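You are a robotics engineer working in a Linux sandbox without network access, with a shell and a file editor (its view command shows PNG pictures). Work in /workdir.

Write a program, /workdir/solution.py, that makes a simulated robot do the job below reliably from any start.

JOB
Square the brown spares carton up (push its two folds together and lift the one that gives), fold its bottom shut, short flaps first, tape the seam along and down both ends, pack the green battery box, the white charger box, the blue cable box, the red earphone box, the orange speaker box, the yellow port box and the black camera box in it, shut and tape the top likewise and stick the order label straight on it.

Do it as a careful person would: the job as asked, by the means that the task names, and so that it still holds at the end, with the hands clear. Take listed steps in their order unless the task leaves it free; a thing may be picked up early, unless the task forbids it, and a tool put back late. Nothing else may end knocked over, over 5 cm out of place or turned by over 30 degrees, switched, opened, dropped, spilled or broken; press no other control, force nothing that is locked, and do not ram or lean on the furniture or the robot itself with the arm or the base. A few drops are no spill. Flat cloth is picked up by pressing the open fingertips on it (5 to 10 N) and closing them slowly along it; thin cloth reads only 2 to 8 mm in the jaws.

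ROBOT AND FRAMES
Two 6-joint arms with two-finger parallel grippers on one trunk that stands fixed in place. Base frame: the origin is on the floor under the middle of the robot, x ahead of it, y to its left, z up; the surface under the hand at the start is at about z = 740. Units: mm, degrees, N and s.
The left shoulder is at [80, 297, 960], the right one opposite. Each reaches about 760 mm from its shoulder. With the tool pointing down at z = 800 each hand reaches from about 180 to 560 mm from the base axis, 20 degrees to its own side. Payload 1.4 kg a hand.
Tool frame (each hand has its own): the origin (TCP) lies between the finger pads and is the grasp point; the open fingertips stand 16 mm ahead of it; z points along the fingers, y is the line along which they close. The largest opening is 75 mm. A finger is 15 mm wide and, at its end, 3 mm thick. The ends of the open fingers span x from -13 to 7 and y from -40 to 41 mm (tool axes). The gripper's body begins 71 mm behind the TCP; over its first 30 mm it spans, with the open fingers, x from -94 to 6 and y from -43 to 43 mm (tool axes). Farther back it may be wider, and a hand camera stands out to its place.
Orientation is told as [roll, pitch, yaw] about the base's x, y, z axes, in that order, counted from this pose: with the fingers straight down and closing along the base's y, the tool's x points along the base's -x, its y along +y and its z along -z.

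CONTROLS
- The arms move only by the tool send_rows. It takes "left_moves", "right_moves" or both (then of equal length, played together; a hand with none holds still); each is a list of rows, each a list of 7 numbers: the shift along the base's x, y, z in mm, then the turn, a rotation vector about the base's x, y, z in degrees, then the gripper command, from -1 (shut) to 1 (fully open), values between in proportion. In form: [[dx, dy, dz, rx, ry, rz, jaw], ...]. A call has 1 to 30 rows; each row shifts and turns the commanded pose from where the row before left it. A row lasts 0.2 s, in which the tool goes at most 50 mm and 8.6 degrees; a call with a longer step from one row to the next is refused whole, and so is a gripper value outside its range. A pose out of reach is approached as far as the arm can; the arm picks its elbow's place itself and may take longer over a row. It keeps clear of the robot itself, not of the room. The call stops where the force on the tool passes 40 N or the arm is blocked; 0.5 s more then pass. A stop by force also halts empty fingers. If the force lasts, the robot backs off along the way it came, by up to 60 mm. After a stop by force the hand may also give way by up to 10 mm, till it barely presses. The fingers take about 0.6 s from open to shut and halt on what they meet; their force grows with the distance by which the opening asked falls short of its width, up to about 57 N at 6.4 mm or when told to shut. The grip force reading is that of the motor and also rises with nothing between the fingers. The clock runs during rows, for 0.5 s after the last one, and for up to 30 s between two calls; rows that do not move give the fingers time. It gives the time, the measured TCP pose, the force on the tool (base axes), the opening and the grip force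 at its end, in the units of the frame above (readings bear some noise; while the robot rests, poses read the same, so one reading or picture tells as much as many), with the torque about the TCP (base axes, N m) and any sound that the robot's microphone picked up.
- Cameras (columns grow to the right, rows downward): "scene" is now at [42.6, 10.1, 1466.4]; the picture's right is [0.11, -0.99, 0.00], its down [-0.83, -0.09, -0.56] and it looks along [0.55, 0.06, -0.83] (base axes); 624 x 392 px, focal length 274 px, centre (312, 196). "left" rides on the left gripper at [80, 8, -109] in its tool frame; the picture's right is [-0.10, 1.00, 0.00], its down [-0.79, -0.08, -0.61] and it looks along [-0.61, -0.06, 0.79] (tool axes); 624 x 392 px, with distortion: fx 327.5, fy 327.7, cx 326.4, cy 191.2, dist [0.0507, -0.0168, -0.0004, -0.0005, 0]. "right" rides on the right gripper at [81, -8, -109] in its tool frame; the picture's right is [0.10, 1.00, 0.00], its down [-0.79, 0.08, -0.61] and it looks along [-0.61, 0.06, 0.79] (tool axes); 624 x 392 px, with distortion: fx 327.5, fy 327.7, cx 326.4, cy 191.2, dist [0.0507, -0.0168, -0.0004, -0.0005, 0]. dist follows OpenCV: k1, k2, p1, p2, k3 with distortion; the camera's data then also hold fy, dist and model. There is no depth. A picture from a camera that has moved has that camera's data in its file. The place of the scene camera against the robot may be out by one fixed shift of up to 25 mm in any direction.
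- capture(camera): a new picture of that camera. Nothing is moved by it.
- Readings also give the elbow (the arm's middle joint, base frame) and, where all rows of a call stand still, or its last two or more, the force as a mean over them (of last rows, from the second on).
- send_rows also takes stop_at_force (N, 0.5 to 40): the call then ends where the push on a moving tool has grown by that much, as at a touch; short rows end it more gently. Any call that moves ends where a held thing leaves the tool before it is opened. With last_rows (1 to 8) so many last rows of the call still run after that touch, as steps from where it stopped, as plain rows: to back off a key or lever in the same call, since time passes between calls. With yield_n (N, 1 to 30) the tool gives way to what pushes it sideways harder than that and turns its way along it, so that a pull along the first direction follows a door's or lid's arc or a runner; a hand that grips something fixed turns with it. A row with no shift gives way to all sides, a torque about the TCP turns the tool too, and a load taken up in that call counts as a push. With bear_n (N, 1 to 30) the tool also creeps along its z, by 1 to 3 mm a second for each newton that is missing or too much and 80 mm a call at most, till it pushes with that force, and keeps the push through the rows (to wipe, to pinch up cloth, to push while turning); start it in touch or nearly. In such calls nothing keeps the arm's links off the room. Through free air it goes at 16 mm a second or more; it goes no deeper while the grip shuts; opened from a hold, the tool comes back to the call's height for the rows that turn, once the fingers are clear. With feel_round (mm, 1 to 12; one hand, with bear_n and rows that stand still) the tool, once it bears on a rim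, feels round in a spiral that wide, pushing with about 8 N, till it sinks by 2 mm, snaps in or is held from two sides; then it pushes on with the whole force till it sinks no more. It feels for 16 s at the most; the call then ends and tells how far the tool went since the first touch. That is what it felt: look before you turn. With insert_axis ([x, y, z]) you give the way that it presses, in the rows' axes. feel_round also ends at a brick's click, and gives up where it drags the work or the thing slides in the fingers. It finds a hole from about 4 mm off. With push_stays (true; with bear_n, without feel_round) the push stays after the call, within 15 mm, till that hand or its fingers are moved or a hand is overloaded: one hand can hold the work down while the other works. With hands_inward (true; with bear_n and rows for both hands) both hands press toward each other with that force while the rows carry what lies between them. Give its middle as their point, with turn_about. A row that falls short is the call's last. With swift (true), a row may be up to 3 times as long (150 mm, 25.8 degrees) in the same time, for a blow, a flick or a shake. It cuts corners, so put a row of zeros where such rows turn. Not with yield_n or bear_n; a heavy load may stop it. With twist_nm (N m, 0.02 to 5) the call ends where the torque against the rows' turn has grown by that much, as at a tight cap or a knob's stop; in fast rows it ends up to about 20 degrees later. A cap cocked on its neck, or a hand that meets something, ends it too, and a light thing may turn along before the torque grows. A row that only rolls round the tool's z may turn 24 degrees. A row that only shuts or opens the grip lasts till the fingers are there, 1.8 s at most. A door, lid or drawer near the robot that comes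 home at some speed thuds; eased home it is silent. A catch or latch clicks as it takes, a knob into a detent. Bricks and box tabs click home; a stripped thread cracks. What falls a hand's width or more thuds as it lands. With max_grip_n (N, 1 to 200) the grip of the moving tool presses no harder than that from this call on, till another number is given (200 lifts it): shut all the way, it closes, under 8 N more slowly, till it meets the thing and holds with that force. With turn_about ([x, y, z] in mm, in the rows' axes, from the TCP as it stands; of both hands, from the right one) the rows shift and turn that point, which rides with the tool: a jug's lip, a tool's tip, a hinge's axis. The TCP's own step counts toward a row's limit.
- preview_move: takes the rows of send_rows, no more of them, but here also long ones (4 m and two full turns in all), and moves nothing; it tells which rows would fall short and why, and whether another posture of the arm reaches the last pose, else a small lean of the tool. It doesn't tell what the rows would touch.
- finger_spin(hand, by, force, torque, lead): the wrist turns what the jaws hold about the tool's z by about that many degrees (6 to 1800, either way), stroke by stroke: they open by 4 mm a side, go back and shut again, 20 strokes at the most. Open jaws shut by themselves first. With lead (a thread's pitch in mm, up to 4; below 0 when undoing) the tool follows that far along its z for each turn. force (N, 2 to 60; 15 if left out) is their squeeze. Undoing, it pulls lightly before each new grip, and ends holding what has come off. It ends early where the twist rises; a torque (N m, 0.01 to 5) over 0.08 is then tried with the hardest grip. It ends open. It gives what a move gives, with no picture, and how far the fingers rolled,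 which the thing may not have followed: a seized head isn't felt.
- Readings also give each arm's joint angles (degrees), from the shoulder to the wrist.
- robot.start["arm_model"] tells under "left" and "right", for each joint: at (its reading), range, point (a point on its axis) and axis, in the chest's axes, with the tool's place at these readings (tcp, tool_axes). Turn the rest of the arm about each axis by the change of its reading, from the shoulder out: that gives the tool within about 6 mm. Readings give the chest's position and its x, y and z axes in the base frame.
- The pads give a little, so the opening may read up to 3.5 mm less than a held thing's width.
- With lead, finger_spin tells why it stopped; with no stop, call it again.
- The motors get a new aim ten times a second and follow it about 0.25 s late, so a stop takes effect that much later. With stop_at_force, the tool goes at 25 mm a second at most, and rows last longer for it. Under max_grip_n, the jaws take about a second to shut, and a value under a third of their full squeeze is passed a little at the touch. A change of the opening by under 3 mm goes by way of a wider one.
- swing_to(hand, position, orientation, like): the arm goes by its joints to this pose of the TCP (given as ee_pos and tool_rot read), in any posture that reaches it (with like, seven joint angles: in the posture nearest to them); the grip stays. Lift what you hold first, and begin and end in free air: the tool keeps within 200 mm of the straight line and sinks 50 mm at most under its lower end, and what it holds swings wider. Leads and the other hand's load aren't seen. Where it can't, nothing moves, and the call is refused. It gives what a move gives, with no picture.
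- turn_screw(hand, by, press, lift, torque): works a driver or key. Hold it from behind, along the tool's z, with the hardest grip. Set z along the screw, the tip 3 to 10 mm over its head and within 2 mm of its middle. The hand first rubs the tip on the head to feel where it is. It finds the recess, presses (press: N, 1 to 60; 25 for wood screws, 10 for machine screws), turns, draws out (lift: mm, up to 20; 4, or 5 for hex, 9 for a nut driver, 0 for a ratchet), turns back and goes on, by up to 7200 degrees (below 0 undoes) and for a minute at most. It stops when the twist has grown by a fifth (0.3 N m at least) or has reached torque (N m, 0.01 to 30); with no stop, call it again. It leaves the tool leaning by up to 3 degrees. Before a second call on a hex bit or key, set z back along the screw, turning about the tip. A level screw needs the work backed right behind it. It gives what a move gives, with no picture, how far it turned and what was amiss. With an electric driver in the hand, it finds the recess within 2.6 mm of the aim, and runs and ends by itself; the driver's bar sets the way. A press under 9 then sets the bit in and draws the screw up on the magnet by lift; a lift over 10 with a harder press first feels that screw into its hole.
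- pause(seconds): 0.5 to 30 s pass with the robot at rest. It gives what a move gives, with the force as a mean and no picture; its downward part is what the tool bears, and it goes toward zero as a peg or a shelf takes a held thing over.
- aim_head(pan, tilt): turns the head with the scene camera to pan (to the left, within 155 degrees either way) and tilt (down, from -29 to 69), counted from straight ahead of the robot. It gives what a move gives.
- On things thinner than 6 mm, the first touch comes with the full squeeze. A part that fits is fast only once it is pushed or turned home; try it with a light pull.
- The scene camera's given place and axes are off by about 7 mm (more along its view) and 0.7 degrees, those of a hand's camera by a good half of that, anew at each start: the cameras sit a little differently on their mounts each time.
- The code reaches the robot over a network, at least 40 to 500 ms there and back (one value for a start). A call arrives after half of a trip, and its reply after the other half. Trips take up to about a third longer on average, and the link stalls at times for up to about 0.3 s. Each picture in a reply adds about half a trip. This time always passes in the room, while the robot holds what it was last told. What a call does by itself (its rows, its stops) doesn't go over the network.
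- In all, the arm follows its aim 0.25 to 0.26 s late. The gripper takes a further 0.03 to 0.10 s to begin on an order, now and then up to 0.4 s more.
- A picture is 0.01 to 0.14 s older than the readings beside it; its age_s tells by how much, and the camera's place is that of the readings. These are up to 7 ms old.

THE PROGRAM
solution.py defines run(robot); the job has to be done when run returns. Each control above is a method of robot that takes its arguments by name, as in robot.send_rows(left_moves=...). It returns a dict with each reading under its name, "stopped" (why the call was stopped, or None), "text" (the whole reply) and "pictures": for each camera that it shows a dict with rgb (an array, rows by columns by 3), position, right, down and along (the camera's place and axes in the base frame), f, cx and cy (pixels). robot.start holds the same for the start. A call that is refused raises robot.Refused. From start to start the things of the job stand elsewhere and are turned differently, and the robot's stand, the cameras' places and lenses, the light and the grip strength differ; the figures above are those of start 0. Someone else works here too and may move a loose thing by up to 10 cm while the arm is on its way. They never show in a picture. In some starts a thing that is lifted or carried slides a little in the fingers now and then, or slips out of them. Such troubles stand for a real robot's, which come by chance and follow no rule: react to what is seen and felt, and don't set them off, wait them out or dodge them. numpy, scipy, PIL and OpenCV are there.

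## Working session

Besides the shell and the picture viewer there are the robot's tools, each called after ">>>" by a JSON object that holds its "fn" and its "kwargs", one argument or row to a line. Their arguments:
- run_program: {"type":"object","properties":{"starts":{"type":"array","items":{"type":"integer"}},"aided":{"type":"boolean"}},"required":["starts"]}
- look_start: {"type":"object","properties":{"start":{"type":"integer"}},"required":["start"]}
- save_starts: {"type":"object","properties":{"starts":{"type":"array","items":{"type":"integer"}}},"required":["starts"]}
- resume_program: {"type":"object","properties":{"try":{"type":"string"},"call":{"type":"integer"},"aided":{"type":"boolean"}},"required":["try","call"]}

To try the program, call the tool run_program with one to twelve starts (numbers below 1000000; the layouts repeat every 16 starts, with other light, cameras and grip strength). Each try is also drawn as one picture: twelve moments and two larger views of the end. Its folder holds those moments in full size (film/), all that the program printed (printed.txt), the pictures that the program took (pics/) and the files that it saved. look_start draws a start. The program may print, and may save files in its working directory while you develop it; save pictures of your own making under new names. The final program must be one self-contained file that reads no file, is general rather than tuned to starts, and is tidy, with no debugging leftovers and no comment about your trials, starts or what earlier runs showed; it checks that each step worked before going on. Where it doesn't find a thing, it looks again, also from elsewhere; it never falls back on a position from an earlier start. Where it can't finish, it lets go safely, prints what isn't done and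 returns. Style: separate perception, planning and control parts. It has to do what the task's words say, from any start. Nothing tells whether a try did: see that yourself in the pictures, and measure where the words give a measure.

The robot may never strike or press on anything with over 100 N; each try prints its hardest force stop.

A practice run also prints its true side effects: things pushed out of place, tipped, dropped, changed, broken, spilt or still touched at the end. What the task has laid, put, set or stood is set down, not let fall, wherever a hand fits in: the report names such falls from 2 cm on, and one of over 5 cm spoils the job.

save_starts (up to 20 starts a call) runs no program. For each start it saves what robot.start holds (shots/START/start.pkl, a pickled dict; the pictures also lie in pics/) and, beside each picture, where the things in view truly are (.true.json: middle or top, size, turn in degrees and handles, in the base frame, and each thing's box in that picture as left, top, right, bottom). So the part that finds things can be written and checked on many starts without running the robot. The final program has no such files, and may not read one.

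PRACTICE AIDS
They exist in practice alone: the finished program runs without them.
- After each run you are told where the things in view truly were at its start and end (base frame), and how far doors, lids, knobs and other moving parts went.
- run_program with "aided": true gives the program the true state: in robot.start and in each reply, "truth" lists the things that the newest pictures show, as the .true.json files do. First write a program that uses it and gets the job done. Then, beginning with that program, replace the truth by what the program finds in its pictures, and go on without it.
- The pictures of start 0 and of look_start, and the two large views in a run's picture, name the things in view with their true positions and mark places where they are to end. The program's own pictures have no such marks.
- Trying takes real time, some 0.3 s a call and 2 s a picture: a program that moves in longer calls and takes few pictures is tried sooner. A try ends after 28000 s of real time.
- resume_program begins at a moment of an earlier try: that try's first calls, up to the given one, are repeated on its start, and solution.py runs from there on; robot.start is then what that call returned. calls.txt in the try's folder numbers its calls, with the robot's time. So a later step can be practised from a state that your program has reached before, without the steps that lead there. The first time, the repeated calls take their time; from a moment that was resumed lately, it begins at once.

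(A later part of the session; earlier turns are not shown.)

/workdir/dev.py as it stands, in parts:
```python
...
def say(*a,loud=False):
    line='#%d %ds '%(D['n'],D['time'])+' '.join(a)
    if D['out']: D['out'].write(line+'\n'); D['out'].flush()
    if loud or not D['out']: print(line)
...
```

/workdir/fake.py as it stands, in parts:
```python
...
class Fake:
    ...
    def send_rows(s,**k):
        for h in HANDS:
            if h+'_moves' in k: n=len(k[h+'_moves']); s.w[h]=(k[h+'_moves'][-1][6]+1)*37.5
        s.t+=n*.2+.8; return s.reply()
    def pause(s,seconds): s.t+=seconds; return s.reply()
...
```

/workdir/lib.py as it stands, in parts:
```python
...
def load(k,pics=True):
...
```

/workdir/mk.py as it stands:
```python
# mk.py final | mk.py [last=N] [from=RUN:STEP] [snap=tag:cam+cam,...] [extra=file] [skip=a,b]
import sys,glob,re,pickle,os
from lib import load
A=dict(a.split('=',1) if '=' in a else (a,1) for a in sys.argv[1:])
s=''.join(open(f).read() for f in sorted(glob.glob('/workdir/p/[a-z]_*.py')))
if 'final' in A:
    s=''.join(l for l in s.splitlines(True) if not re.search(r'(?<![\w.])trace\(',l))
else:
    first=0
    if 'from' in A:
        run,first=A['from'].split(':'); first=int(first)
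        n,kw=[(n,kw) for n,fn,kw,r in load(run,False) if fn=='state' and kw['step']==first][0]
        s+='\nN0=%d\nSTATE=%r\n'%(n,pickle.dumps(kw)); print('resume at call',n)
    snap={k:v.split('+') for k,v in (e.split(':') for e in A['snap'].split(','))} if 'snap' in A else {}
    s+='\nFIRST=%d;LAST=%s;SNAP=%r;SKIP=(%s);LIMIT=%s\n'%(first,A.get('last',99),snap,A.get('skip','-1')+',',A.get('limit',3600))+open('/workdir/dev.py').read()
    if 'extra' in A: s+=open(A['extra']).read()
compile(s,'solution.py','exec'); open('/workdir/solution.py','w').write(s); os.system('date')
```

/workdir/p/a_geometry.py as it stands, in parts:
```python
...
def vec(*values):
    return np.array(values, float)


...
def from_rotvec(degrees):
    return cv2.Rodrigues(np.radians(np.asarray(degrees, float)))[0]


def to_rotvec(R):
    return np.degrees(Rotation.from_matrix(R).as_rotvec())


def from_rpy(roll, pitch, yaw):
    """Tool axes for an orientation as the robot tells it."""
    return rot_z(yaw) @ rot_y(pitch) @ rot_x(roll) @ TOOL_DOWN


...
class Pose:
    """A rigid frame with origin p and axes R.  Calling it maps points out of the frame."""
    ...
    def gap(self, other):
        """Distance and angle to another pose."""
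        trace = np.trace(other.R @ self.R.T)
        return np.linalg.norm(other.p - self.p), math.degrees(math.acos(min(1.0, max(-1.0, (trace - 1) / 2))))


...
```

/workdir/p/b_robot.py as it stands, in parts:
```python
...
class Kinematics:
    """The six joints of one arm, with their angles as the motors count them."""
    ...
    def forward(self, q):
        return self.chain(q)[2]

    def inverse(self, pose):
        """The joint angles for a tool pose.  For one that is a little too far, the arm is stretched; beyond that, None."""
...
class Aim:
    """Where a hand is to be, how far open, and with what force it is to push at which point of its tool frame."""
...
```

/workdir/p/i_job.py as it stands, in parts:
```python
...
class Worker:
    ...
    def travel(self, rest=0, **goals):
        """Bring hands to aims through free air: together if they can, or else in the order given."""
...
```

```bash
cd /workdir && cat > rt.py <<'E'
# rt.py RUN hand call : joint angles along the commanded rows of a call
import sys; from off import *
h=sys.argv[2]; N=int(sys.argv[3]); kin=Kinematics(h); last=None
for n,fn,kw,r in load(sys.argv[1],False):
    if fn!='send_rows': continue
    if n==N:
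        P=Pose(last[h+'_ee_pos'],from_rpy(*last[h+'_tool_rot'])); print('from',last[h+'_joint angles'],last['time_s'])
        for k,row in enumerate(kw[h+'_moves']):
            P=Pose(P.p+row[:3],from_rotvec(row[3:6])@P.R)
            if k%3==2: print(k+1,P.p.round(),kin.inverse(P).round())
        print('at',r[h+'_joint angles'],r[h+'_ee_pos'],r[h+'_wrist_force'],r['time_s'],r['text'][:300])
    last=r
E
for a in "55_45 right 135" "55_37 right 174" "55_43 right 147"; do OMP_NUM_THREADS=1 python3 rt.py $a; done; sed -n '1,60p' p/b_robot.py | grep -n "LOW\|HIGH"
```

```text
from [-27.4, 56.1, 0.0, 57.8, 74.5, 75.1, 55.6] 294.6
3 [ 520. -450.  931.] [-27.  47.  53.  70.  75.  56.]
6 [ 549. -451. 1012.] [-26.  39.  52.  64.  73.  55.]
9 [ 564. -400. 1047.] [-21.  32.  58.  55.  70.  43.]
12 [ 575. -352. 1094.] [-15.  25.  62.  45.  68.  31.]
15 [ 578. -303. 1147.] [-9. 19. 66. 36. 65. 19.]
18 [ 570. -254. 1204.] [-4. 12. 69. 27. 63.  6.]
21 [ 551. -207. 1266.] [ 2.  7. 72. 18. 60. -7.]
24 [ 516. -164. 1330.] [  7.   1.  74.   9.  57. -19.]
27 [ 467. -129. 1394.] [ 13.  -4.  75.   1.  54. -32.]
30 [ 447. -120. 1415.] [ 14.  -6.  76.  -2.  53. -36.]
at [15.7, 4.9, 0.0, 54.9, 27.6, 54.7, -35.8] [473.5, -105.9, 1372.3] [0.3, 0.6, -2.6] 301.8 time_s: 301.8
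left_ee_pos: [379.9, -7.7, 956.2]
left_tool_rot: [-5.5, -44.1, -24.8]
left_wrist_force: [-2.1, 0.7, 3.7]
left_mean force: [-1.48, 1.1, 12.1]
left_moment: [0.08, -0.01, 0.04]
left_gripper_width: 38.1
left_gripper_force: 0.1
left_joint angles: [45.9, 9.6, 0.0, 108.1, 18.6, 99.2, 15.1]
le
from [-38.4, 23.6, 0.0, 110.7, 50.8, 73.6, 60.3] 353.4
3 [ 402. -412.  891.] [-33.  20. 107.  45.  69.  52.]
6 [ 452. -397.  947.] [-27.  15. 102.  39.  68.  43.]
9 [ 492. -369. 1013.] [-21.  10.  97.  33.  66.  33.]
12 [ 519. -332. 1091.] [-15.   6.  92.  27.  64.  23.]
15 [ 527. -288. 1177.] [-9.  1. 87. 21. 62. 13.]
18 [ 514. -242. 1268.] [-3. -3. 83. 15. 60.  2.]
21 [ 475. -200. 1360.] [ 2. -7. 78.  9. 57. -8.]
24 [ 413. -168. 1447.] [  8. -11.  72.   3.  55. -18.]
27 [ 331. -151. 1523.] [ 13. -16.  67.  -2.  52. -28.]
30 [ 300. -150. 1546.] [ 14. -17.  66.  -4.  51. -31.]
at [17.2, -6.9, 0.0, 48.2, 25.1, 54.6, -31.5] [346.7, -130.1, 1500.5] [-1.1, -1.3, -4.1] 360.6 time_s: 360.6
left_ee_pos: [365.5, 9.9, 947.1]
left_tool_rot: [-3.7, -40.8, -23.1]
left_wrist_force: [-1.0, 0.7, 3.4]
left_mean force: [-1.73, 2.06, 12.63]
left_moment: [0.03, -0.02, 0.0]
left_gripper_width: 37.7
left_gripper_force: 0.4
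left_joint angles: [46.2, 7.8, 0.0, 110.4, 22.1, 101.4, 17.7]
l
from [-27.6, 33.1, 0.0, 96.0, 53.9, 69.9, 71.9] 329.3
3 [ 445. -376.  955.] [-23.  23.  86.  66.  76.  75.]
6 [ 425. -352. 1071.] [-19.  11.  75.  78.  80.  74.]
9 [ 479. -343. 1084.] [-14.  13.  72.  65.  83.  61.]
12 [ 518. -325. 1118.] [-9. 12. 70. 53. 85. 47.]
15 [ 553. -302. 1164.] [-4. 12. 69. 40. 87. 33.]
18 [ 580. -274. 1219.] [ 1. 12. 67. 28. 89. 19.]
21 [ 593. -243. 1282.] [ 6. 11. 65. 15. 90.  4.]
24 [ 590. -212. 1350.] [ 11.  12.  63.   4.  91. -11.]
27 [ 570. -183. 1416.] [ 15.  12.  60.  -7.  91. -25.]
30 [ 560. -174. 1437.] [ 17.  12.  59. -11.  91. -29.]
at [17.1, 25.5, 0.0, 29.3, 24.5, 90.9, -26.8] [585.1, -162.4, 1394.3] [-0.6, 0.2, -1.4] 336.7 time_s: 336.7
left_ee_pos: [371.8, 12.8, 953.1]
left_tool_rot: [-1.8, -43.7, -29.8]
left_wrist_force: [-1.6, 0.8, 3.7]
left_mean force: [-1.17, 2.28, 12.74]
left_moment: [0.03, 0.02, 0.0]
left_gripper_width: 37.8
left_gripper_force: 0.0
left_joint angles: [44.9, 6.0, 0.0, 112.6, 18.3, 98.6, 10.9]
le
55:    LOW = vec(-148, -88, 2, -88, 2, -118)
56:    HIGH = vec(173, 118, 175, 88, 178, 118)
```

```bash
cd /workdir && cat > rt.py <<'E'
# rt.py RUN hand call : joint angles along the commanded rows of a call ; call 0 = list large errors
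import sys; from off import *
h=sys.argv[2]; N=int(sys.argv[3]); kin=Kinematics(h); P=None
rd=lambda r:Pose(r[h+'_ee_pos'],from_rpy(*r[h+'_tool_rot']))
for n,fn,kw,r in load(sys.argv[1],False):
    if P is None and r and h+'_ee_pos' in r: P=rd(r)
    if fn=='swing_to' and kw['hand']==h: P=Pose(kw['position'],from_rpy(*kw['orientation']))
    if fn!='send_rows': continue
    for k,row in enumerate(kw.get(h+'_moves',[])):
        P=Pose(P.p+row[:3],from_rotvec(row[3:6])@P.R)
        if n==N and k%6==5: print(k+1,P.p.round(),kin.inverse(P).round())
    q=np.delete(r[h+'_joint angles'],2)
    if n==N or N==0 and (q[3]<15 or P.p[2]>1300): print(n,'cmd',P.p.round(),kin.inverse(P).round(),'at',q.round(),np.round(P.gap(rd(r))),r['stopped'])
    if r['stopped'] or h+' hand out of reach' in r['text']: P=rd(r)
E
for a in "55_45 right 135" "55_37 right 174" "55_43 right 147" "55_41 right 0" "55_45 right 0"; do OMP_NUM_THREADS=1 python3 rt.py $a; done
```

```text
6 [ 548. -442. 1048.] [-26.  41.  40.  73.  71.  55.]
12 [ 575. -342. 1131.] [-15.  31.  45.  57.  66.  30.]
18 [ 570. -244. 1240.] [-3. 20. 48. 42. 62.  5.]
24 [ 515. -154. 1367.] [  9.   9.  51.  26.  58. -22.]
30 [ 446. -110. 1451.] [ 17.   2.  53.  16.  55. -40.]
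135 cmd [ 446. -110. 1451.] [ 17.   2.  53.  16.  55. -40.] at [ 16.   5.  55.  28.  55. -36.] [84. 18.] stopped in row 30 (right hand): the arm was blocked; the commanded pose is now the measured one
6 [ 454. -391.  967.] [-27.  16.  97.  45.  65.  42.]
12 [ 521. -326. 1111.] [-15.   9.  83.  36.  62.  22.]
18 [ 515. -237. 1288.] [-3.  2. 69. 26. 59.  1.]
24 [ 415. -162. 1467.] [  9.  -5.  56.  18.  57. -21.]
30 [ 302. -144. 1566.] [ 17.  -9.  47.  13.  54. -36.]
174 cmd [ 302. -144. 1566.] [ 17.  -9.  47.  13.  54. -36.] at [ 17.  -7.  48.  25.  55. -32.] [81. 19.] stopped in row 30 (right hand): the arm was blocked; the commanded pose is now the measured one
6 [ 431. -346. 1099.] [-19.  13.  67.  83.  76.  73.]
12 [ 524. -319. 1147.] [-9. 18. 55. 63. 81. 46.]
18 [ 585. -268. 1247.] [ 1. 21. 44. 44. 86. 18.]
24 [ 595. -206. 1378.] [ 11.  24.  33.  25.  90. -11.]
30 [ 566. -168. 1465.] [ 18.  26.  25.  13.  92. -30.]
147 cmd [ 566. -168. 1465.] [ 18.  26.  25.  13.  92. -30.] at [ 17.  26.  29.  24.  91. -27.] [74. 15.] stopped in row 30 (right hand): the arm was blocked; the commanded pose is now the measured one
96 cmd [ 469. -208.  849.] [ -4.  27. 143. -57.  43.  -6.] at [ -4.  26. 142. -57.  44.  -7.] [11.  2.] None
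98 cmd [ 449. -149.  834.] [  5.  32. 144. -65.  45.  -2.] at [  2.  31. 143. -64.  50.  -4.] [36.  8.] None
127 cmd [ 443. -484.  757.] [-28.  37. 113.   4.  76. -32.] at [-28.  36. 112.   6.  76. -32.] [12.  2.] None
128 cmd [ 443. -484.  757.] [-28.  37. 113.   4.  76. -32.] at [-28.  36. 112.   5.  76. -32.] [13.  2.] None
144 cmd [358. -37. 935.] [ 31.   2. 125.  13.  78.  59.] at [ 30.  -0. 123.  12.  76.  58.] [32.  5.] None
145 cmd [352. -42. 914.] [ 31.   4. 127.  11.  79.  58.] at [ 31.   2. 125.   9.  76.  59.] [44.  8.] None
146 cmd [347. -48. 899.] [ 31.   4. 129.  11.  79.  58.] at [ 31.   2. 127.   6.  76.  59.] [50.  9.] None
147 cmd [347. -48. 899.] [ 31.   4. 129.  11.  79.  58.] at [ 31.   2. 127.   6.  76.  59.] [50.  9.] None
155 cmd [ 467. -116. 1439.] [ 15.   6.  48.  20.  55. -37.] at [ 15.   9.  51.  27.  56. -34.] [75. 14.] None
157 cmd [ 565.  -72. 1127.] [ 16.  15.  89.  -0.  53. -34.] at [ 16.  20.  89.   6.  52. -34.] [63. 11.] None
158 cmd [ 513.  -42. 1094.] [ 19.  13.  92.   6.  47. -26.] at [ 17.  17.  92.   5.  54. -32.] [52.  9.] None
159 cmd [ 506.  -40. 1125.] [ 19.  12.  86.  13.  47. -28.] at [ 17.  16.  88.  10.  54. -33.] [64.  9.] None
160 cmd [ 525.  -57. 1187.] [ 21.   7.  86.   9.  60. -40.] at [ 21.  11.  86.  14.  59. -37.] [52. 10.] None
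161 cmd [ 519.  -52. 1193.] [ 22.   6.  88.   6.  61. -38.] at [ 22.  10.  88.  13.  61. -37.] [57. 11.] None
162 cmd [ 515.  -49. 1194.] [ 23.   5.  88.   6.  62. -37.] at [ 22.   9.  88.  13.  61. -37.] [55. 10.] None
163 cmd [ 510.  -47. 1195.] [ 23.   5.  89.   6.  62. -37.] at [ 23.   9.  88.  13.  62. -36.] [56. 10.] None
164 cmd [ 471.  -36. 1122.] [ 28.   2.  97.  13.  67. -33.] at [ 27.   4.  95.  11.  66. -35.] [17.  3.] None
165 cmd [ 471.  -36. 1122.] [ 28.   2.  97.  13.  67. -33.] at [ 27.   3.  95.  11.  66. -35.] [16.  3.] None
166 cmd [ 471.  -36. 1122.] [ 28.   2.  97.  13.  67. -33.] at [ 27.   3.  95.  11.  66. -35.] [16.  3.] None
167 cmd [ 261.   83. 1096.] [ 73.  -9. 117.   1. 112. -31.] at [ 73. -11. 116.   0. 112. -34.] [25.  4.] None
168 cmd [ 244.   83. 1081.] [ 84.  -3. 125. -17. 135. -50.] at [ 85.  -4. 124. -15. 129. -42.] [33. 10.] None
169 cmd [ 243.   83. 1045.] [ 84.  -1. 129. -23. 135. -49.] at [ 86.  -1. 129. -22. 129. -42.] [32. 10.] None
170 cmd [ 260.   74. 1089.] [ 80.  -7. 126. -17. 130. -43.] at [ 82.  -4. 128. -18. 125. -37.] [50.  8.] None
190 cmd [ 412. -115.  913.] [ 22.   1. 153. -45.  77.   8.] at [ 20.   1. 152. -41.  82.   6.] [33.  8.] None
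191 cmd [ 425. -187.  929.] [ 11.  -7. 152. -34.  75.   1.] at [ 12.  -6. 153. -36.  77.   2.] [7. 1.] None
196 cmd [ 376. -184.  884.] [  4.  -1. 164. -50.  57.   1.] at [  4.  -2. 163. -48.  58.   0.] [9. 2.] None
198 cmd [ 377. -126.  888.] [ 15.   6. 162. -62.  61.   7.] at [ 13.   6. 163. -59.  66.   4.] [28.  7.] None
205 cmd [ 381. -185.  852.] [  4.  13. 164. -63.  55.   0.] at [  4.  12. 163. -63.  56.  -0.] [8. 2.] None
207 cmd [ 384. -126.  853.] [ 14.  21. 161. -75.  60.   6.] at [ 12.  20. 162. -72.  64.   4.] [28.  7.] None
216 cmd [ 326. -223.  751.] [  5.  22. 140.  10.  58. -79.] at [  5.  21. 140.  11.  57. -80.] [8. 1.] None
217 cmd [ 326. -223.  751.] [  5.  22. 140.  10.  58. -79.] at [  5.  21. 140.  11.  57. -80.] [8. 1.] None
221 cmd [418.  50. 773.] [ 41.  44.  97.   9.  68. -48.] at [ 41.  44.  95.  12.  68. -47.] [10.  1.] None
222 cmd [417.  50. 762.] [ 41.  46.  97.   7.  68. -48.] at [ 41.  45.  96.  10.  68. -47.] [13.  1.] None
223 cmd [416.  48. 764.] [ 41.  45.  97.   9.  68. -48.] at [ 41.  45.  96.   9.  68. -47.] [12.  1.] None
240 cmd [ 346. -437.  806.] [-37.   8. 153. -21.  61. -32.] at [-36.   8. 152. -20.  62. -33.] [7. 1.] None
242 cmd [ 393. -442.  759.] [-32.  27. 145. -33.  63. -33.] at [-32.  26. 146. -32.  62. -34.] [8. 1.] None
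243 cmd [ 393. -442.  759.] [-32.  27. 145. -33.  63. -33.] at [-32.  27. 146. -32.  62. -34.] [6. 1.] None
244 cmd [ 342. -443.  816.] [-39.   7. 151. -14.  56. -42.] at [-39.   8. 150. -16.  57. -40.] [10.  2.] None
245 cmd [ 331. -549.  818.] [-41.  12. 149. -31.  92.  -1.] at [-41.  11. 150. -29.  92.  -3.] [13.  3.] None
246 cmd [ 363. -577.  775.] [-41.  29. 140. -39.  92.  -1.] at [-41.  28. 141. -37.  92.  -2.] [13.  3.] None
247 cmd [ 363. -577.  764.] [-41.  32. 140. -42.  92.  -1.] at [-41.  30. 141. -40.  92.  -2.] [10.  2.] None
248 cmd [ 361. -575.  767.] [-41.  30. 140. -40.  92.  -1.] at [-41.  30. 141. -40.  92.  -2.] [7. 2.] None
249 cmd [ 319. -538.  814.] [-41.  10. 151. -28.  92.  -1.] at [-41.  11. 150. -30.  92.  -2.] [12.  2.] None
252 cmd [ 343. -551.  819.] [-40.  16. 131.  -3.  94.   1.] at [-40.  15. 133.  -4.  94.   0.] [4. 1.] None
254 cmd [ 371. -580.  761.] [-41.  32. 126. -15.  93.   1.] at [-40.  31. 127. -14.  94.   1.] [9. 1.] None
255 cmd [ 371. -580.  761.] [-41.  32. 126. -15.  93.   1.] at [-40.  31. 127. -14.  94.   1.] [8. 1.] None
256 cmd [ 341. -547.  826.] [-39.  14. 133.  -3.  95.   2.] at [-40.  15. 132.  -4.  94.   1.] [8. 1.] None
259 cmd [351.  57. 770.] [ 46.  40. 105.   7.  66. -40.] at [ 45.  39. 104.  10.  67. -41.] [12.  1.] None
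260 cmd [351.  57. 759.] [ 46.  42. 106.   5.  66. -40.] at [ 45.  40. 104.   7.  66. -41.] [17.  2.] None
261 cmd [350.  55. 762.] [ 46.  41. 106.   7.  66. -40.] at [ 45.  40. 104.   7.  66. -41.] [15.  2.] None
334 cmd [ 370. -122.  789.] [ 31.  23. 125.  14.  80. -60.] at [ 32.  21. 123.  13.  78. -60.] [36.  6.] None
351 cmd [ 319. -105.  908.] [ 21. -11. 146.   3.  71.  52.] at [ 21. -12. 145.   4.  70.  51.] [9. 1.] None
353 cmd [344. -71. 920.] [ 26.  -5. 139.   0.  74.  56.] at [ 26.  -6. 140.   2.  73.  55.] [11.  2.] None
354 cmd [359. -49. 934.] [ 28.  -3. 137.  -4.  74.  58.] at [ 27.  -4. 138.   0.  74.  56.] [26.  5.] None
355 cmd [362. -40. 926.] [ 29.   0. 135.  -4.  76.  59.] at [ 28.  -2. 137.  -0.  75.  57.] [22.  3.] None
356 cmd [365. -30. 911.] [ 31.   4. 134.  -5.  77.  60.] at [ 30.   2. 135.  -2.  76.  59.] [13.  2.] None
357 cmd [363. -28. 885.] [ 32.   8. 134.  -6.  79.  60.] at [ 31.   6. 134.  -6.  77.  60.] [14.  2.] None
358 cmd [350. -36. 850.] [ 33.  12. 136.  -7.  80.  60.] at [ 32.  10. 134. -10.  77.  60.] [43.  8.] None
359 cmd [334. -50. 818.] [ 33.  15. 138.  -7.  81.  60.] at [ 32.  13. 135. -14.  77.  60.] [70. 13.] None
360 cmd [323. -61. 800.] [ 32.  17. 139.  -7.  82.  59.] at [ 32.  14. 136. -16.  78.  60.] [79. 15.] None
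361 cmd [323. -61. 800.] [ 32.  17. 139.  -7.  82.  59.] at [ 32.  14. 136. -16.  78.  60.] [79. 15.] None
362 cmd [328. -81. 899.] [ 25.  -5. 144.  -3.  71.  54.] at [ 25.  -4. 143.  -4.  72.  55.] [14.  2.] None
370 cmd [ 553.  -64. 1152.] [ 18.  11.  91.  -1.  56. -41.] at [ 18.  16.  90.   7.  57. -39.] [63. 13.] None
371 cmd [ 566.  -69. 1051.] [ 17.  18. 103. -18.  54. -34.] at [ 16.  22. 103. -11.  54. -34.] [57. 10.] None
372 cmd [ 512.  -39. 1015.] [ 19.  16. 107. -12.  49. -25.] at [ 18.  19. 106. -12.  55. -32.] [47. 10.] None
373 cmd [ 509.  -35. 1038.] [ 20.  14. 104.  -6.  49. -27.] at [ 18.  18. 104.  -9.  55. -33.] [54.  9.] None
374 cmd [ 526.  -53. 1104.] [ 22.   7. 105. -11.  62. -39.] at [ 22.  11. 105.  -5.  61. -37.] [52. 10.] None
375 cmd [ 520.  -47. 1111.] [ 23.   6. 107. -13.  63. -37.] at [ 23.  10. 106.  -5.  62. -37.] [57. 11.] None
376 cmd [ 516.  -45. 1111.] [ 24.   5. 107. -13.  63. -36.] at [ 23.   9. 106.  -6.  63. -36.] [56. 11.] None
377 cmd [ 511.  -42. 1112.] [ 24.   5. 108. -13.  64. -36.] at [ 24.   9. 107.  -6.  64. -36.] [53. 10.] None
378 cmd [ 466.  -33. 1039.] [ 29.   3. 115.  -7.  68. -32.] at [ 28.   4. 113.  -8.  68. -34.] [15.  3.] None
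379 cmd [ 466.  -33. 1039.] [ 29.   3. 115.  -7.  68. -32.] at [ 28.   4. 114.  -8.  69. -34.] [15.  3.] None
380 cmd [ 466.  -33. 1039.] [ 29.   3. 115.  -7.  68. -32.] at [ 28.   4. 114.  -8.  69. -34.] [15.  3.] None
381 cmd [ 261.   93. 1028.] [ 74.  -4. 130. -19. 114. -30.] at [ 74.  -5. 130. -19. 114. -34.] [12.  3.] None
382 cmd [243.  88. 994.] [ 84.   8. 134. -37. 137. -49.] at [ 86.   7. 134. -35. 130. -42.] [33. 10.] None
383 cmd [242.  87. 969.] [ 84.  11. 137. -41. 136. -49.] at [ 86.  11. 136. -40. 130. -42.] [33. 10.] None
384 cmd [259.  78. 997.] [ 80.   4. 136. -36. 131. -43.] at [ 82.   6. 136. -36. 126. -37.] [39.  9.] None
385 cmd [ 273.   72. 1009.] [ 76.   0. 136. -33. 126. -39.] at [ 79.   2. 136. -32. 120. -33.] [42.  9.] None
386 cmd [ 252.   96. 1143.] [ 75. -11. 115.  -5. 114. -22.] at [ 74.  -8. 118.  -3. 112. -22.] [49.  8.] None
387 cmd [ 252.   96. 1143.] [ 75. -11. 115.  -5. 114. -22.] at [ 74.  -8. 118.  -2. 112. -22.] [51.  8.] None
388 cmd [ 252.   96. 1143.] [ 75. -11. 115.  -5. 114. -22.] at [ 74.  -8. 117.  -2. 112. -22.] [50.  8.] None
404 cmd [ 657. -398.  919.] [ -1.  45. 105. -50. 105. -83.] at [ -2.  47. 104. -47. 104. -82.] [23.  3.] None
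405 cmd [ 662. -398.  834.] [ -1.  60. 101. -60. 105. -83.] at [ -2.  58. 102. -58. 104. -82.] [4. 2.] None
406 cmd [ 709. -416.  816.] [ -4.  68.  84. -49. 101. -83.] at [ -3.  66.  85. -50. 102. -83.] [15.  2.] None
407 cmd [ 705. -416.  836.] [ -4.  64.  87. -49. 101. -83.] at [ -3.  66.  85. -50. 102. -83.] [6. 1.] None
408 cmd [ 681. -388.  946.] [  0.  48.  98. -52. 107. -88.] at [  0.  50.  97. -51. 107. -87.] [18.  2.] None
409 cmd [365. -58. 946.] [ 64.  27. 141. -72. 155. -80.] at [ 64.  29. 140. -70. 155. -81.] [8. 3.] None
411 cmd [381. -49. 888.] [ 60.  25. 136. -41. 144. -52.] at [ 61.  27. 137. -43. 145. -54.] [6. 2.] None
412 cmd [381. -49. 888.] [ 60.  25. 136. -41. 144. -52.] at [ 61.  27. 137. -42. 144. -53.] [10.  2.] None
413 cmd [382. -49. 883.] [ 58.  21. 134. -28. 138. -43.] at [ 59.  22. 135. -29. 138. -44.] [10.  2.] None
414 cmd [332. -61. 911.] [ 66.  11. 138. -15. 145. -37.] at [ 65.  12. 137. -16. 144. -38.] [7. 1.] None
19 cmd [ 356. -218.  911.] [-16.   8. 139.  13.  34.  59.] at [-15.   9. 139.  14.  35.  58.] [6. 1.] None
61 cmd [ 437. -309.  768.] [ -8.  31. 120.   7.  75.  -1.] at [ -8.  30. 119.   9.  74.  -2.] [9. 2.] None
62 cmd [ 437. -309.  758.] [ -8.  33. 120.   5.  75.  -1.] at [ -8.  32. 119.   6.  74.  -2.] [11.  2.] None
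63 cmd [ 438. -258.  767.] [ -3.  32. 121.   4.  68.   2.] at [ -5.  32. 120.   5.  73.   1.] [25.  6.] None
76 cmd [ 409. -192.  858.] [  4.  15. 161. -66.  62.   5.] at [  4.  15. 160. -65.  62.   4.] [8. 1.] None
78 cmd [ 418. -131.  863.] [ 14.  23. 157. -77.  66.  10.] at [ 12.  23. 158. -74.  70.   7.] [32.  7.] None
123 cmd [359. -39. 965.] [ 31.  -3. 125.  14.  78.  60.] at [ 29.  -4. 124.  14.  75.  59.] [18.  3.] None
124 cmd [356. -40. 943.] [ 31.  -1. 127.  12.  78.  60.] at [ 30.  -3. 125.  11.  76.  59.] [30.  5.] None
125 cmd [352. -44. 921.] [ 31.   1. 129.  10.  79.  60.] at [ 30.  -1. 127.   6.  76.  60.] [41.  8.] None
126 cmd [348. -49. 908.] [ 31.   2. 131.   9.  79.  59.] at [ 30.   0. 128.   4.  76.  60.] [47.  9.] None
127 cmd [348. -49. 908.] [ 31.   2. 131.   9.  79.  59.] at [ 30.   0. 129.   4.  76.  60.] [47.  9.] None
135 cmd [ 446. -110. 1451.] [ 17.   2.  53.  16.  55. -40.] at [ 16.   5.  55.  28.  55. -36.] [84. 18.] stopped in row 30 (right hand): the arm was blocked; the commanded pose is now the measured one
136 cmd [ 459. -111. 1420.] [ 16.   3.  53.  21.  55. -38.] at [ 16.   5.  55.  26.  55. -36.] [45.  9.] None
137 cmd [ 459. -111. 1420.] [ 16.   3.  53.  21.  55. -38.] at [ 16.   5.  55.  25.  55. -36.] [43.  8.] None
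138 cmd [ 412. -154. 1453.] [  8.  -0.  46.  31.  46. -39.] at [  8.   3.  47.  31.  46. -36.] [42.  6.] None
140 cmd [ 412. -154. 1453.] [  8.  -0.  46.  31.  46. -39.] at [  8.   3.  47.  31.  46. -36.] [42.  7.] None
157 cmd [355. -42. 946.] [ 31.  -2. 127.  12.  78.  59.] at [ 30.  -3. 126.  11.  77.  59.] [24.  4.] None
158 cmd [353. -43. 930.] [ 31.  -0. 129.   9.  78.  60.] at [ 30.  -2. 128.   7.  76.  59.] [30.  5.] None
159 cmd [351. -47. 918.] [ 30.   1. 131.   7.  78.  59.] at [ 30.  -1. 129.   5.  77.  59.] [35.  6.] None
160 cmd [351. -47. 918.] [ 30.   1. 131.   7.  78.  59.] at [ 30.  -1. 130.   4.  76.  59.] [36.  6.] None
168 cmd [ 442. -110. 1452.] [ 16.   2.  54.  16.  54. -40.] at [ 16.   4.  56.  23.  55. -38.] [61. 13.] None
170 cmd [ 556.  -79. 1134.] [ 15.  12.  92.  -2.  52. -33.] at [ 15.  16.  92.   4.  52. -33.] [60. 11.] None
171 cmd [ 505.  -50. 1100.] [ 18.  11.  95.   5.  46. -25.] at [ 16.  14.  95.   3.  53. -31.] [51. 10.] None
172 cmd [ 498.  -47. 1130.] [ 19.   9.  90.  12.  47. -27.] at [ 16.  13.  92.   8.  54. -32.] [60. 10.] None
173 cmd [ 515.  -65. 1195.] [ 21.   4.  89.   7.  60. -39.] at [ 20.   8.  89.  12.  59. -36.] [50. 10.] None
174 cmd [ 509.  -59. 1201.] [ 22.   3.  91.   5.  60. -37.] at [ 21.   6.  91.  11.  60. -36.] [56. 11.] None
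175 cmd [ 504.  -57. 1202.] [ 22.   2.  91.   5.  61. -36.] at [ 22.   6.  92.  11.  61. -35.] [55. 10.] None
176 cmd [ 500.  -55. 1202.] [ 23.   2.  92.   5.  62. -36.] at [ 22.   5.  92.  11.  61. -35.] [55. 10.] None
177 cmd [ 461.  -43. 1131.] [ 27.  -1. 100.  11.  66. -32.] at [ 26.  -0.  99.   9.  66. -34.] [15.  3.] None
178 cmd [ 461.  -43. 1131.] [ 27.  -1. 100.  11.  66. -32.] at [ 26.  -0.  99.   9.  66. -34.] [15.  3.] None
179 cmd [ 461.  -43. 1131.] [ 27.  -1. 100.  11.  66. -32.] at [ 27.  -0.  99.   9.  66. -34.] [14.  3.] None
180 cmd [ 248.   75. 1107.] [ 75. -13. 119.   0. 114. -29.] at [ 75. -14. 118.  -1. 115. -32.] [21.  3.] None
181 cmd [ 229.   73. 1086.] [ 86.  -7. 127. -18. 138. -47.] at [ 88.  -7. 126. -16. 132. -39.] [32. 10.] None
182 cmd [ 228.   74. 1051.] [ 86.  -4. 132. -24. 137. -47.] at [ 88.  -4. 132. -23. 132. -39.] [32. 10.] None
183 cmd [ 245.   65. 1094.] [ 82. -10. 128. -18. 132. -41.] at [ 84.  -8. 131. -19. 127. -34.] [48.  8.] None
184 cmd [ 260.   58. 1106.] [ 78. -13. 127. -15. 127. -37.] at [ 80. -11. 130. -15. 122. -30.] [50.  9.] None
185 cmd [ 240.   82. 1219.] [ 76. -12.  99.  12. 114. -20.] at [ 76. -12. 102.  15. 113. -20.] [37.  6.] None
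204 cmd [ 409. -119.  922.] [ 22.  -1. 155. -47.  79.  10.] at [ 20.  -2. 155. -43.  84.   8.] [30.  7.] None
205 cmd [ 423. -190.  939.] [ 10. -10. 154. -35.  76.   3.] at [ 11.  -8. 155. -38.  78.   4.] [11.  1.] None
210 cmd [ 372. -183.  892.] [  5.  -7. 163. -41.  60.   5.] at [  6.  -6. 162. -42.  61.   4.] [6. 2.] None
212 cmd [ 376. -124.  900.] [ 16.   1. 161. -54.  64.  11.] at [ 15.   1. 162. -51.  69.   9.] [32.  7.] None
219 cmd [ 378. -189.  859.] [  3.   7. 163. -54.  57.   3.] at [  3.   7. 162. -54.  58.   2.] [7. 2.] None
221 cmd [ 380. -130.  859.] [ 14.  15. 161. -67.  60.   9.] at [ 13.  15. 163. -65.  66.   7.] [28.  7.] None
260 cmd [353.  58. 774.] [ 46.  39. 107.   4.  67. -37.] at [ 46.  38. 106.   6.  68. -38.] [9. 1.] None
261 cmd [353.  57. 763.] [ 46.  40. 108.   2.  67. -37.] at [ 46.  39. 107.   4.  68. -38.] [14.  1.] None
262 cmd [352.  55. 766.] [ 46.  40. 108.   3.  67. -37.] at [ 46.  39. 107.   3.  68. -38.] [13.  2.] None
266 cmd [ 340. -552.  816.] [-48.  19. 127.   6.  66. -41.] at [-48.  18. 127.   6.  67. -41.] [7. 2.] None
268 cmd [ 380. -563.  763.] [-44.  32. 123.  -7.  70. -37.] at [-44.  31. 125.  -7.  70. -38.] [10.  1.] None
269 cmd [ 380. -563.  763.] [-44.  32. 123.  -7.  70. -37.] at [-44.  31. 125.  -7.  70. -38.] [7. 1.] None
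270 cmd [ 338. -554.  829.] [-49.  16. 127.   8.  66. -43.] at [-48.  17. 127.   6.  67. -41.] [8. 1.] None
273 cmd [356.  57. 774.] [ 45.  39. 107.   4.  67. -37.] at [ 46.  37. 105.   7.  68. -38.] [23.  2.] None
274 cmd [356.  57. 762.] [ 45.  41. 107.   2.  67. -37.] at [ 45.  37. 105.   6.  67. -37.] [33.  2.] None
275 cmd [355.  55. 766.] [ 45.  40. 107.   3.  67. -37.] at [ 45.  37. 106.   4.  67. -37.] [33.  4.] None
334 cmd [ 373. -124.  792.] [ 31.  21. 127.  12.  82. -57.] at [ 32.  20. 125.  10.  80. -56.] [29.  5.] None
351 cmd [ 321. -108.  914.] [ 21. -13. 147.   2.  71.  53.] at [ 21. -13. 146.   2.  71.  53.] [6. 1.] None
353 cmd [346. -74. 927.] [ 26.  -7. 140.  -1.  74.  57.] at [ 26.  -7. 142.   0.  74.  56.] [13.  2.] None
354 cmd [360. -52. 942.] [ 28.  -4. 138.  -5.  74.  59.] at [ 27.  -5. 140.  -2.  75.  58.] [29.  5.] None
355 cmd [363. -43. 933.] [ 29.  -2. 136.  -6.  76.  60.] at [ 28.  -3. 138.  -2.  76.  58.] [24.  4.] None
356 cmd [366. -32. 919.] [ 31.   2. 135.  -7.  78.  61.] at [ 29.  -1. 136.  -1.  76.  59.] [24.  3.] None
357 cmd [363. -30. 887.] [ 32.   7. 135.  -8.  80.  61.] at [ 29.  -1. 136.  -0.  75.  60.] [38.  3.] stopped in row 2 (right hand): the force on the tool passed its limit at 43 N (the readings are from after the stop); the commanded pose is now the measured one
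358 cmd [349. -50. 917.] [ 29.  -1. 136.   1.  75.  60.] at [ 29.  -1. 136.  -0.  75.  60.] [2. 1.] None
359 cmd [349. -50. 917.] [ 29.  -1. 136.   1.  75.  60.] at [ 29.  -1. 136.  -0.  75.  60.] [1. 0.] None
360 cmd [333. -74. 983.] [ 26. -14. 132.  16.  72.  56.] at [ 27. -12. 133.  13.  74.  57.] [16.  1.] None
362 cmd [333. -74. 983.] [ 26. -14. 132.  16.  72.  56.] at [ 26. -12. 133.  14.  74.  57.] [17.  2.] None
369 cmd [327. -94. 914.] [ 23. -11. 145.   1.  73.  56.] at [ 23. -11. 144.   1.  72.  54.] [8. 1.] None
371 cmd [351. -60. 927.] [ 28.  -5. 139.  -2.  76.  59.] at [ 27.  -5. 140.  -1.  75.  58.] [13.  2.] None
372 cmd [366. -38. 943.] [ 30.  -2. 136.  -6.  76.  61.] at [ 29.  -3. 138.  -3.  76.  59.] [26.  4.] None
373 cmd [368. -30. 934.] [ 31.   1. 134.  -6.  77.  62.] at [ 30.  -2. 136.  -2.  77.  60.] [24.  4.] None
374 cmd [373. -17. 919.] [ 33.   5. 133.  -8.  79.  63.] at [ 31.   1. 134.  -2.  76.  61.] [23.  3.] None
375 cmd [368. -17. 886.] [ 34.  10. 133.  -8.  81.  63.] at [ 30.   2. 134.  -2.  76.  61.] [41.  3.] stopped in row 2 (right hand): the force on the tool passed its limit at 41 N (the readings are from after the stop); the commanded pose is now the measured one
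376 cmd [355. -35. 921.] [ 31.   1. 134.  -1.  76.  61.] at [ 30.   1. 134.  -2.  76.  61.] [3. 1.] None
377 cmd [355. -35. 921.] [ 31.   1. 134.  -1.  76.  61.] at [ 30.   1. 134.  -1.  76.  61.] [2. 1.] None
378 cmd [339. -60. 987.] [ 27. -12. 130.  14.  73.  58.] at [ 28. -10. 132.  11.  74.  59.] [17.  1.] None
380 cmd [339. -60. 987.] [ 27. -12. 130.  14.  73.  58.] at [ 28. -10. 132.  12.  74.  59.] [18.  2.] None
387 cmd [328. -81. 915.] [ 26. -10. 145.  -1.  76.  59.] at [ 26. -10. 144.  -0.  75.  58.] [8. 1.] None
389 cmd [352. -47. 928.] [ 30.  -3. 138.  -3.  78.  62.] at [ 30.  -4. 139.  -2.  78.  61.] [12.  2.] None
390 cmd [367. -25. 944.] [ 32.  -1. 135.  -7.  78.  63.] at [ 31.  -2. 137.  -4.  78.  62.] [26.  4.] None
391 cmd [370. -16. 935.] [ 33.   2. 133.  -7.  80.  64.] at [ 32.   0. 135.  -3.  79.  62.] [23.  3.] None
392 cmd [375.  -5. 920.] [ 35.   6. 131.  -8.  81.  65.] at [ 33.   3. 133.  -3.  78.  63.] [22.  3.] None
393 cmd [370.  -5. 886.] [ 36.  11. 131.  -8.  83.  65.] at [ 33.   3. 132.  -2.  78.  63.] [41.  4.] stopped in row 2 (right hand): the force on the tool passed its limit at 40 N (the readings are from after the stop); the commanded pose is now the measured one
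394 cmd [359. -21. 922.] [ 33.   3. 132.  -1.  78.  63.] at [ 32.   3. 132.  -2.  77.  63.] [2. 1.] None
395 cmd [359. -21. 922.] [ 33.   3. 132.  -1.  78.  63.] at [ 32.   3. 132.  -2.  77.  63.] [2. 1.] None
396 cmd [342. -45. 989.] [ 30. -10. 129.  13.  75.  61.] at [ 30.  -8. 130.  10.  76.  61.] [16.  1.] None
398 cmd [342. -45. 989.] [ 30. -10. 129.  13.  75.  61.] at [ 30.  -8. 130.  11.  76.  61.] [17.  2.] None
405 cmd [331. -68. 916.] [ 30.  -8. 144.  -3.  80.  63.] at [ 29.  -9. 143.  -2.  79.  62.] [8. 1.] None
407 cmd [357. -34. 929.] [ 33.  -2. 136.  -4.  82.  65.] at [ 32.  -2. 138.  -3.  81.  64.] [11.  2.] None
408 cmd [372. -12. 946.] [ 34.   1. 133.  -8.  82.  67.] at [ 34.  -1. 136.  -5.  82.  65.] [27.  4.] None
409 cmd [376.  -4. 936.] [ 35.   4. 131.  -8.  83.  67.] at [ 34.   1. 134.  -5.  82.  66.] [24.  3.] None
410 cmd [381.   7. 920.] [ 36.   8. 129.  -9.  85.  68.] at [ 35.   4. 132.  -4.  82.  66.] [23.  3.] None
411 cmd [377.   6. 885.] [ 37.  13. 129.  -8.  86.  68.] at [ 35.   5. 130.  -3.  81.  66.] [41.  4.] stopped in row 2 (right hand): the force on the tool passed its limit at 40 N (the readings are from after the stop); the commanded pose is now the measured one
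412 cmd [366.  -8. 924.] [ 35.   5. 130.  -3.  81.  67.] at [ 35.   5. 130.  -2.  81.  66.] [8. 2.] None
413 cmd [362. -19. 908.] [ 34.   5. 131.  -0.  83.  66.] at [ 35.   5. 130.  -2.  82.  66.] [11.  2.] None
414 cmd [362. -19. 908.] [ 34.   5. 131.  -0.  83.  66.] at [ 35.   5. 130.  -2.  82.  66.] [10.  2.] None
415 cmd [344. -36. 983.] [ 32.  -8. 128.  13.  79.  64.] at [ 33.  -6. 129.  10.  80.  65.] [14.  1.] None
417 cmd [344. -36. 983.] [ 32.  -8. 128.  13.  79.  64.] at [ 33.  -6. 129.  11.  80.  65.] [14.  1.] None
```

```bash
cd /workdir && cat > x4.py <<'E'
def after(job):
    R=job.rig.robot; a=job.arms['left']; kin=a.nominal
    q0=vec(20,20,70,40,80,0.)
    job.travel(5,left=Aim(kin.forward(q0),75)); q=a.sent.copy(); P=a.command
    def go(qs):
        nonlocal P
        rows=[]
        for x in qs:
            N=kin.forward(x); rows.append([*map(float,N.p-P.p),*map(float,to_rotvec(N.R@P.R.T)),1.0]); P=N
        r=R.send_rows(left_moves=rows); return np.delete(r['left_joint angles'],2),r['time_s']
    for j in range(6):
        for v in (1,-1,3,-3):
            d=np.eye(6)[j]*v*(-1 if j in(1,2,3) else 1); qs=[q+d*(k+1) for k in range(6)]; q=qs[-1]
            m,t=go(qs); r=R.pause(seconds=2); m2=np.delete(r['left_joint angles'],2)
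            say('j%d v%d lag %.1f later %.1f'%(j+1,v,(q-m)[j]*np.sign(d[j]),(q-m2)[j]*np.sign(d[j])))
E
python3 mk.py last=-1 extra=x4.py
```

```text
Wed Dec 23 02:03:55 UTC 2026
```

>>> {"fn": "run_program", "kwargs": {
  "starts": [0],
  "aided": true
}}

```text
start 0: the program ran to its end; ended at 107 s after 49 calls; force stops 0; side effects: none; picture: runs/062_start0/film.png
truly, at the start (base frame, mm): brown spares carton middle [473.0, 75.0, 742.0], turned -93.0 degrees; green battery box middle [448.0, 280.0, 749.0], turned 18.0 degrees; brown spares carton inside top [428.0, 78.0, 828.0], turned -93.0 degrees; white charger box middle [670.0, 267.0, 757.0], turned -80.0 degrees; blue cable box middle [664.0, 361.0, 752.0], turned 154.0 degrees; red earphone box middle [353.0, 334.0, 754.0], turned -74.0 degrees; orange speaker box middle [561.0, 253.0, 753.0], turned -110.0 degrees; yellow port box middle [396.0, -295.0, 750.0], turned -60.0 degrees; black camera box middle [667.0, 99.0, 751.0], turned -27.0 degrees; order label middle [728.0, -385.0, 815.0], turned -133.0 degrees; brown spares carton back bottom flap middle [370.0, -89.0, 752.0], turned to 0.0 degrees (shut 90.0, open 0.0); brown spares carton back wall middle [464.0, -94.0, 752.0], turned to 178.0 degrees (shut 90.0, open 0.0); brown spares carton front bottom flap middle [379.0, 80.0, 742.0], turned to 0.0 degrees (shut 90.0, open 0.0); brown spares carton left bottom flap middle [385.0, 115.0, 749.0], turned to 0.0 degrees (shut 90.0, open 0.0); brown spares carton back top flap middle [558.0, -99.0, 752.0], turned to 0.0 degrees (shut 90.0, open 0.0); brown spares carton left wall middle [475.0, 111.0, 749.0], turned to 2.0 degrees (shut 90.0, open 0.0)
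truly, at the end (base frame, mm): brown spares carton middle [473.0, 75.0, 742.0], turned -93.0 degrees; green battery box middle [448.0, 280.0, 749.0], turned 18.0 degrees; brown spares carton inside top [428.0, 78.0, 828.0], turned -93.0 degrees; white charger box middle [670.0, 267.0, 757.0], turned -80.0 degrees; blue cable box middle [664.0, 361.0, 752.0], turned 154.0 degrees; red earphone box middle [353.0, 334.0, 754.0], turned -74.0 degrees; orange speaker box middle [561.0, 253.0, 753.0], turned -110.0 degrees; yellow port box middle [396.0, -295.0, 750.0], turned -60.0 degrees; black camera box middle [667.0, 99.0, 751.0], turned -27.0 degrees; order label middle [728.0, -385.0, 815.0], turned -133.0 degrees; brown spares carton back bottom flap middle [370.0, -89.0, 752.0], turned to 0.0 degrees (shut 90.0, open 0.0); brown spares carton back wall middle [464.0, -94.0, 752.0], turned to 178.0 degrees (shut 90.0, open 0.0); brown spares carton front bottom flap middle [379.0, 80.0, 742.0], turned to 0.0 degrees (shut 90.0, open 0.0); brown spares carton left bottom flap middle [385.0, 115.0, 749.0], turned to 0.0 degrees (shut 90.0, open 0.0); brown spares carton back top flap middle [558.0, -99.0, 752.0], turned to 0.0 degrees (shut 90.0, open 0.0); brown spares carton left wall middle [475.0, 111.0, 749.0], turned to 2.0 degrees (shut 90.0, open 0.0)
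truly, parts that move: brown spares carton back bottom flap turns from 90 (shut) to 0 (open) degrees: 0 at the start, 0 to 0 on the way, 0 at the end; brown spares carton back wall turns from 90 (shut) to 0 (open) degrees: 178 at the start, 178 to 178 on the way, 178 at the end; brown spares carton front bottom flap turns from 90 (shut) to 0 (open) degrees: 0 at the start, 0 to 0 on the way, 0 at the end; brown spares carton left bottom flap turns from 90 (shut) to 0 (open) degrees: 0 at the start, 0 to 0 on the way, 0 at the end; brown spares carton back top flap turns from 90 (shut) to 0 (open) degrees: 0 at the start, 0 to 0 on the way, 0 at the end; brown spares carton left wall turns from 90 (shut) to 0 (open) degrees: 2 at the start, 2 to 2 on the way, 2 at the end
#6 13s !! left hand out of reach, approached as far as the arm can: row 3 (row 3: the arm would meet the other arm; short by 3.0 mm and 0.0 degrees)
#49 106s end real 45 cpu 0
```

```bash
cd /workdir && cut -d' ' -f3- runs/062_start0/trace.txt | paste - - - - | cut -c1-150
```

```text
j1 v1 lag 0.3 later 0.3	j1 v-1 lag 0.3 later 0.3	!! left hand out of reach, approached as far as the arm can: row 3 (row 3: the arm would meet the oth
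j1 v-3 lag -8.3 later -8.4	j2 v1 lag 8.3 later 8.3	j2 v-1 lag -5.5 later -5.5	j2 v3 lag 6.6 later 6.5
j2 v-3 lag -5.7 later -5.7	j3 v1 lag -9.0 later -9.1	j3 v-1 lag 10.7 later 10.5	j3 v3 lag -12.2 later -12.1
j3 v-3 lag 10.9 later 10.8	j4 v1 lag 4.3 later 4.3	j4 v-1 lag -1.7 later -2.3	j4 v3 lag 3.4 later 2.7
j4 v-3 lag -1.5 later -2.0	j5 v1 lag 0.1 later -0.1	j5 v-1 lag 1.7 later 1.6	j5 v3 lag 0.3 later -0.3
j5 v-3 lag 2.2 later 1.6	j6 v1 lag 0.4 later 0.1	j6 v-1 lag 1.7 later 1.5	j6 v3 lag 1.2 later 0.4
j6 v-3 lag 1.9 later 1.2	end real 45 cpu 0		
```

```bash
cd /workdir && cat > rt2.py <<'E'
import sys; from off import *
h='right'; rd=lambda r:Pose(r[h+'_ee_pos'],from_rpy(*r[h+'_tool_rot'])); out=[]
for s in (34,35,36,37,39,40,41,43,44,45,47):
  P=None
  for n,fn,kw,r in load('55_%d'%s,False):
    if P is None and r and h+'_ee_pos' in r: P=rd(r)
    if fn=='swing_to' and kw['hand']==h: P=Pose(kw['position'],from_rpy(*kw['orientation']))
    if fn=='send_rows':
        rows=kw.get(h+'_moves',[])
        for row in rows: P=Pose(P.p+row[:3],from_rotvec(row[3:6])@P.R)
        g=P.gap(rd(r)); bl='blocked' in (r['stopped'] or '')
        if rows and 15<r[h+'_gripper_width']<30 and (bl or g[0]>67 or g[1]>13.2 or len(rows)==30 and P.p[2]>1300): print(s,n,len(rows),'%.1fs'%(r['time_s']-t),P.p.round(),np.round(g),'BLOCK' if bl else '',[int(np.linalg.norm(x[:3])) for x in rows[-5:]])
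        if r['stopped'] or h+' hand out of reach' in r['text']: P=rd(r)
    if r and 'time_s' in r: t=r['time_s']
E
OMP_NUM_THREADS=1 python3 rt2.py | head -40
```

```text
34 123 30 7.0s [ 518.  -90. 1332.] [63. 11.]  [25, 26, 26, 0, 0]
34 127 4 1.7s [ 510.   -5. 1124.] [69. 10.]  [14, 5, 5, 5]
35 157 30 6.9s [ 455. -112. 1420.] [68. 14.]  [27, 28, 28, 0, 0]
37 174 30 7.2s [ 302. -144. 1566.] [81. 19.] BLOCK [37, 37, 37, 0, 0]
37 175 2 1.5s [ 322. -140. 1540.] [61. 13.] BLOCK [23, 23]
37 177 6 2.3s [ 281. -176. 1545.] [57. 13.] BLOCK [26, 28, 12, 12, 11]
39 150 30 6.7s [ 520. -141. 1411.] [72. 14.]  [27, 27, 28, 0, 0]
39 152 12 3.0s [ 609.  -90. 1122.] [67. 12.]  [20, 11, 11, 25, 6]
39 154 4 1.5s [ 549.  -54. 1121.] [67.  9.]  [14, 5, 5, 5]
40 147 30 7.0s [ 483.  -99. 1327.] [60. 11.]  [24, 24, 25, 0, 0]
41 155 30 6.7s [ 467. -116. 1439.] [75. 14.]  [27, 28, 28, 0, 0]
43 147 30 7.4s [ 566. -168. 1465.] [74. 15.] BLOCK [25, 24, 24, 0, 0]
43 196 30 6.9s [ 547. -198. 1336.] [52. 11.]  [12, 13, 14, 0, 0]
44 142 30 6.6s [ 412. -175. 1456.] [60. 12.]  [20, 20, 20, 0, 0]
45 135 30 7.2s [ 446. -110. 1451.] [84. 18.] BLOCK [29, 29, 29, 0, 0]
45 168 30 6.6s [ 442. -110. 1452.] [61. 13.]  [29, 29, 30, 0, 0]
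47 131 30 6.8s [ 427. -107. 1442.] [53. 12.]  [28, 28, 29, 0, 0]
```

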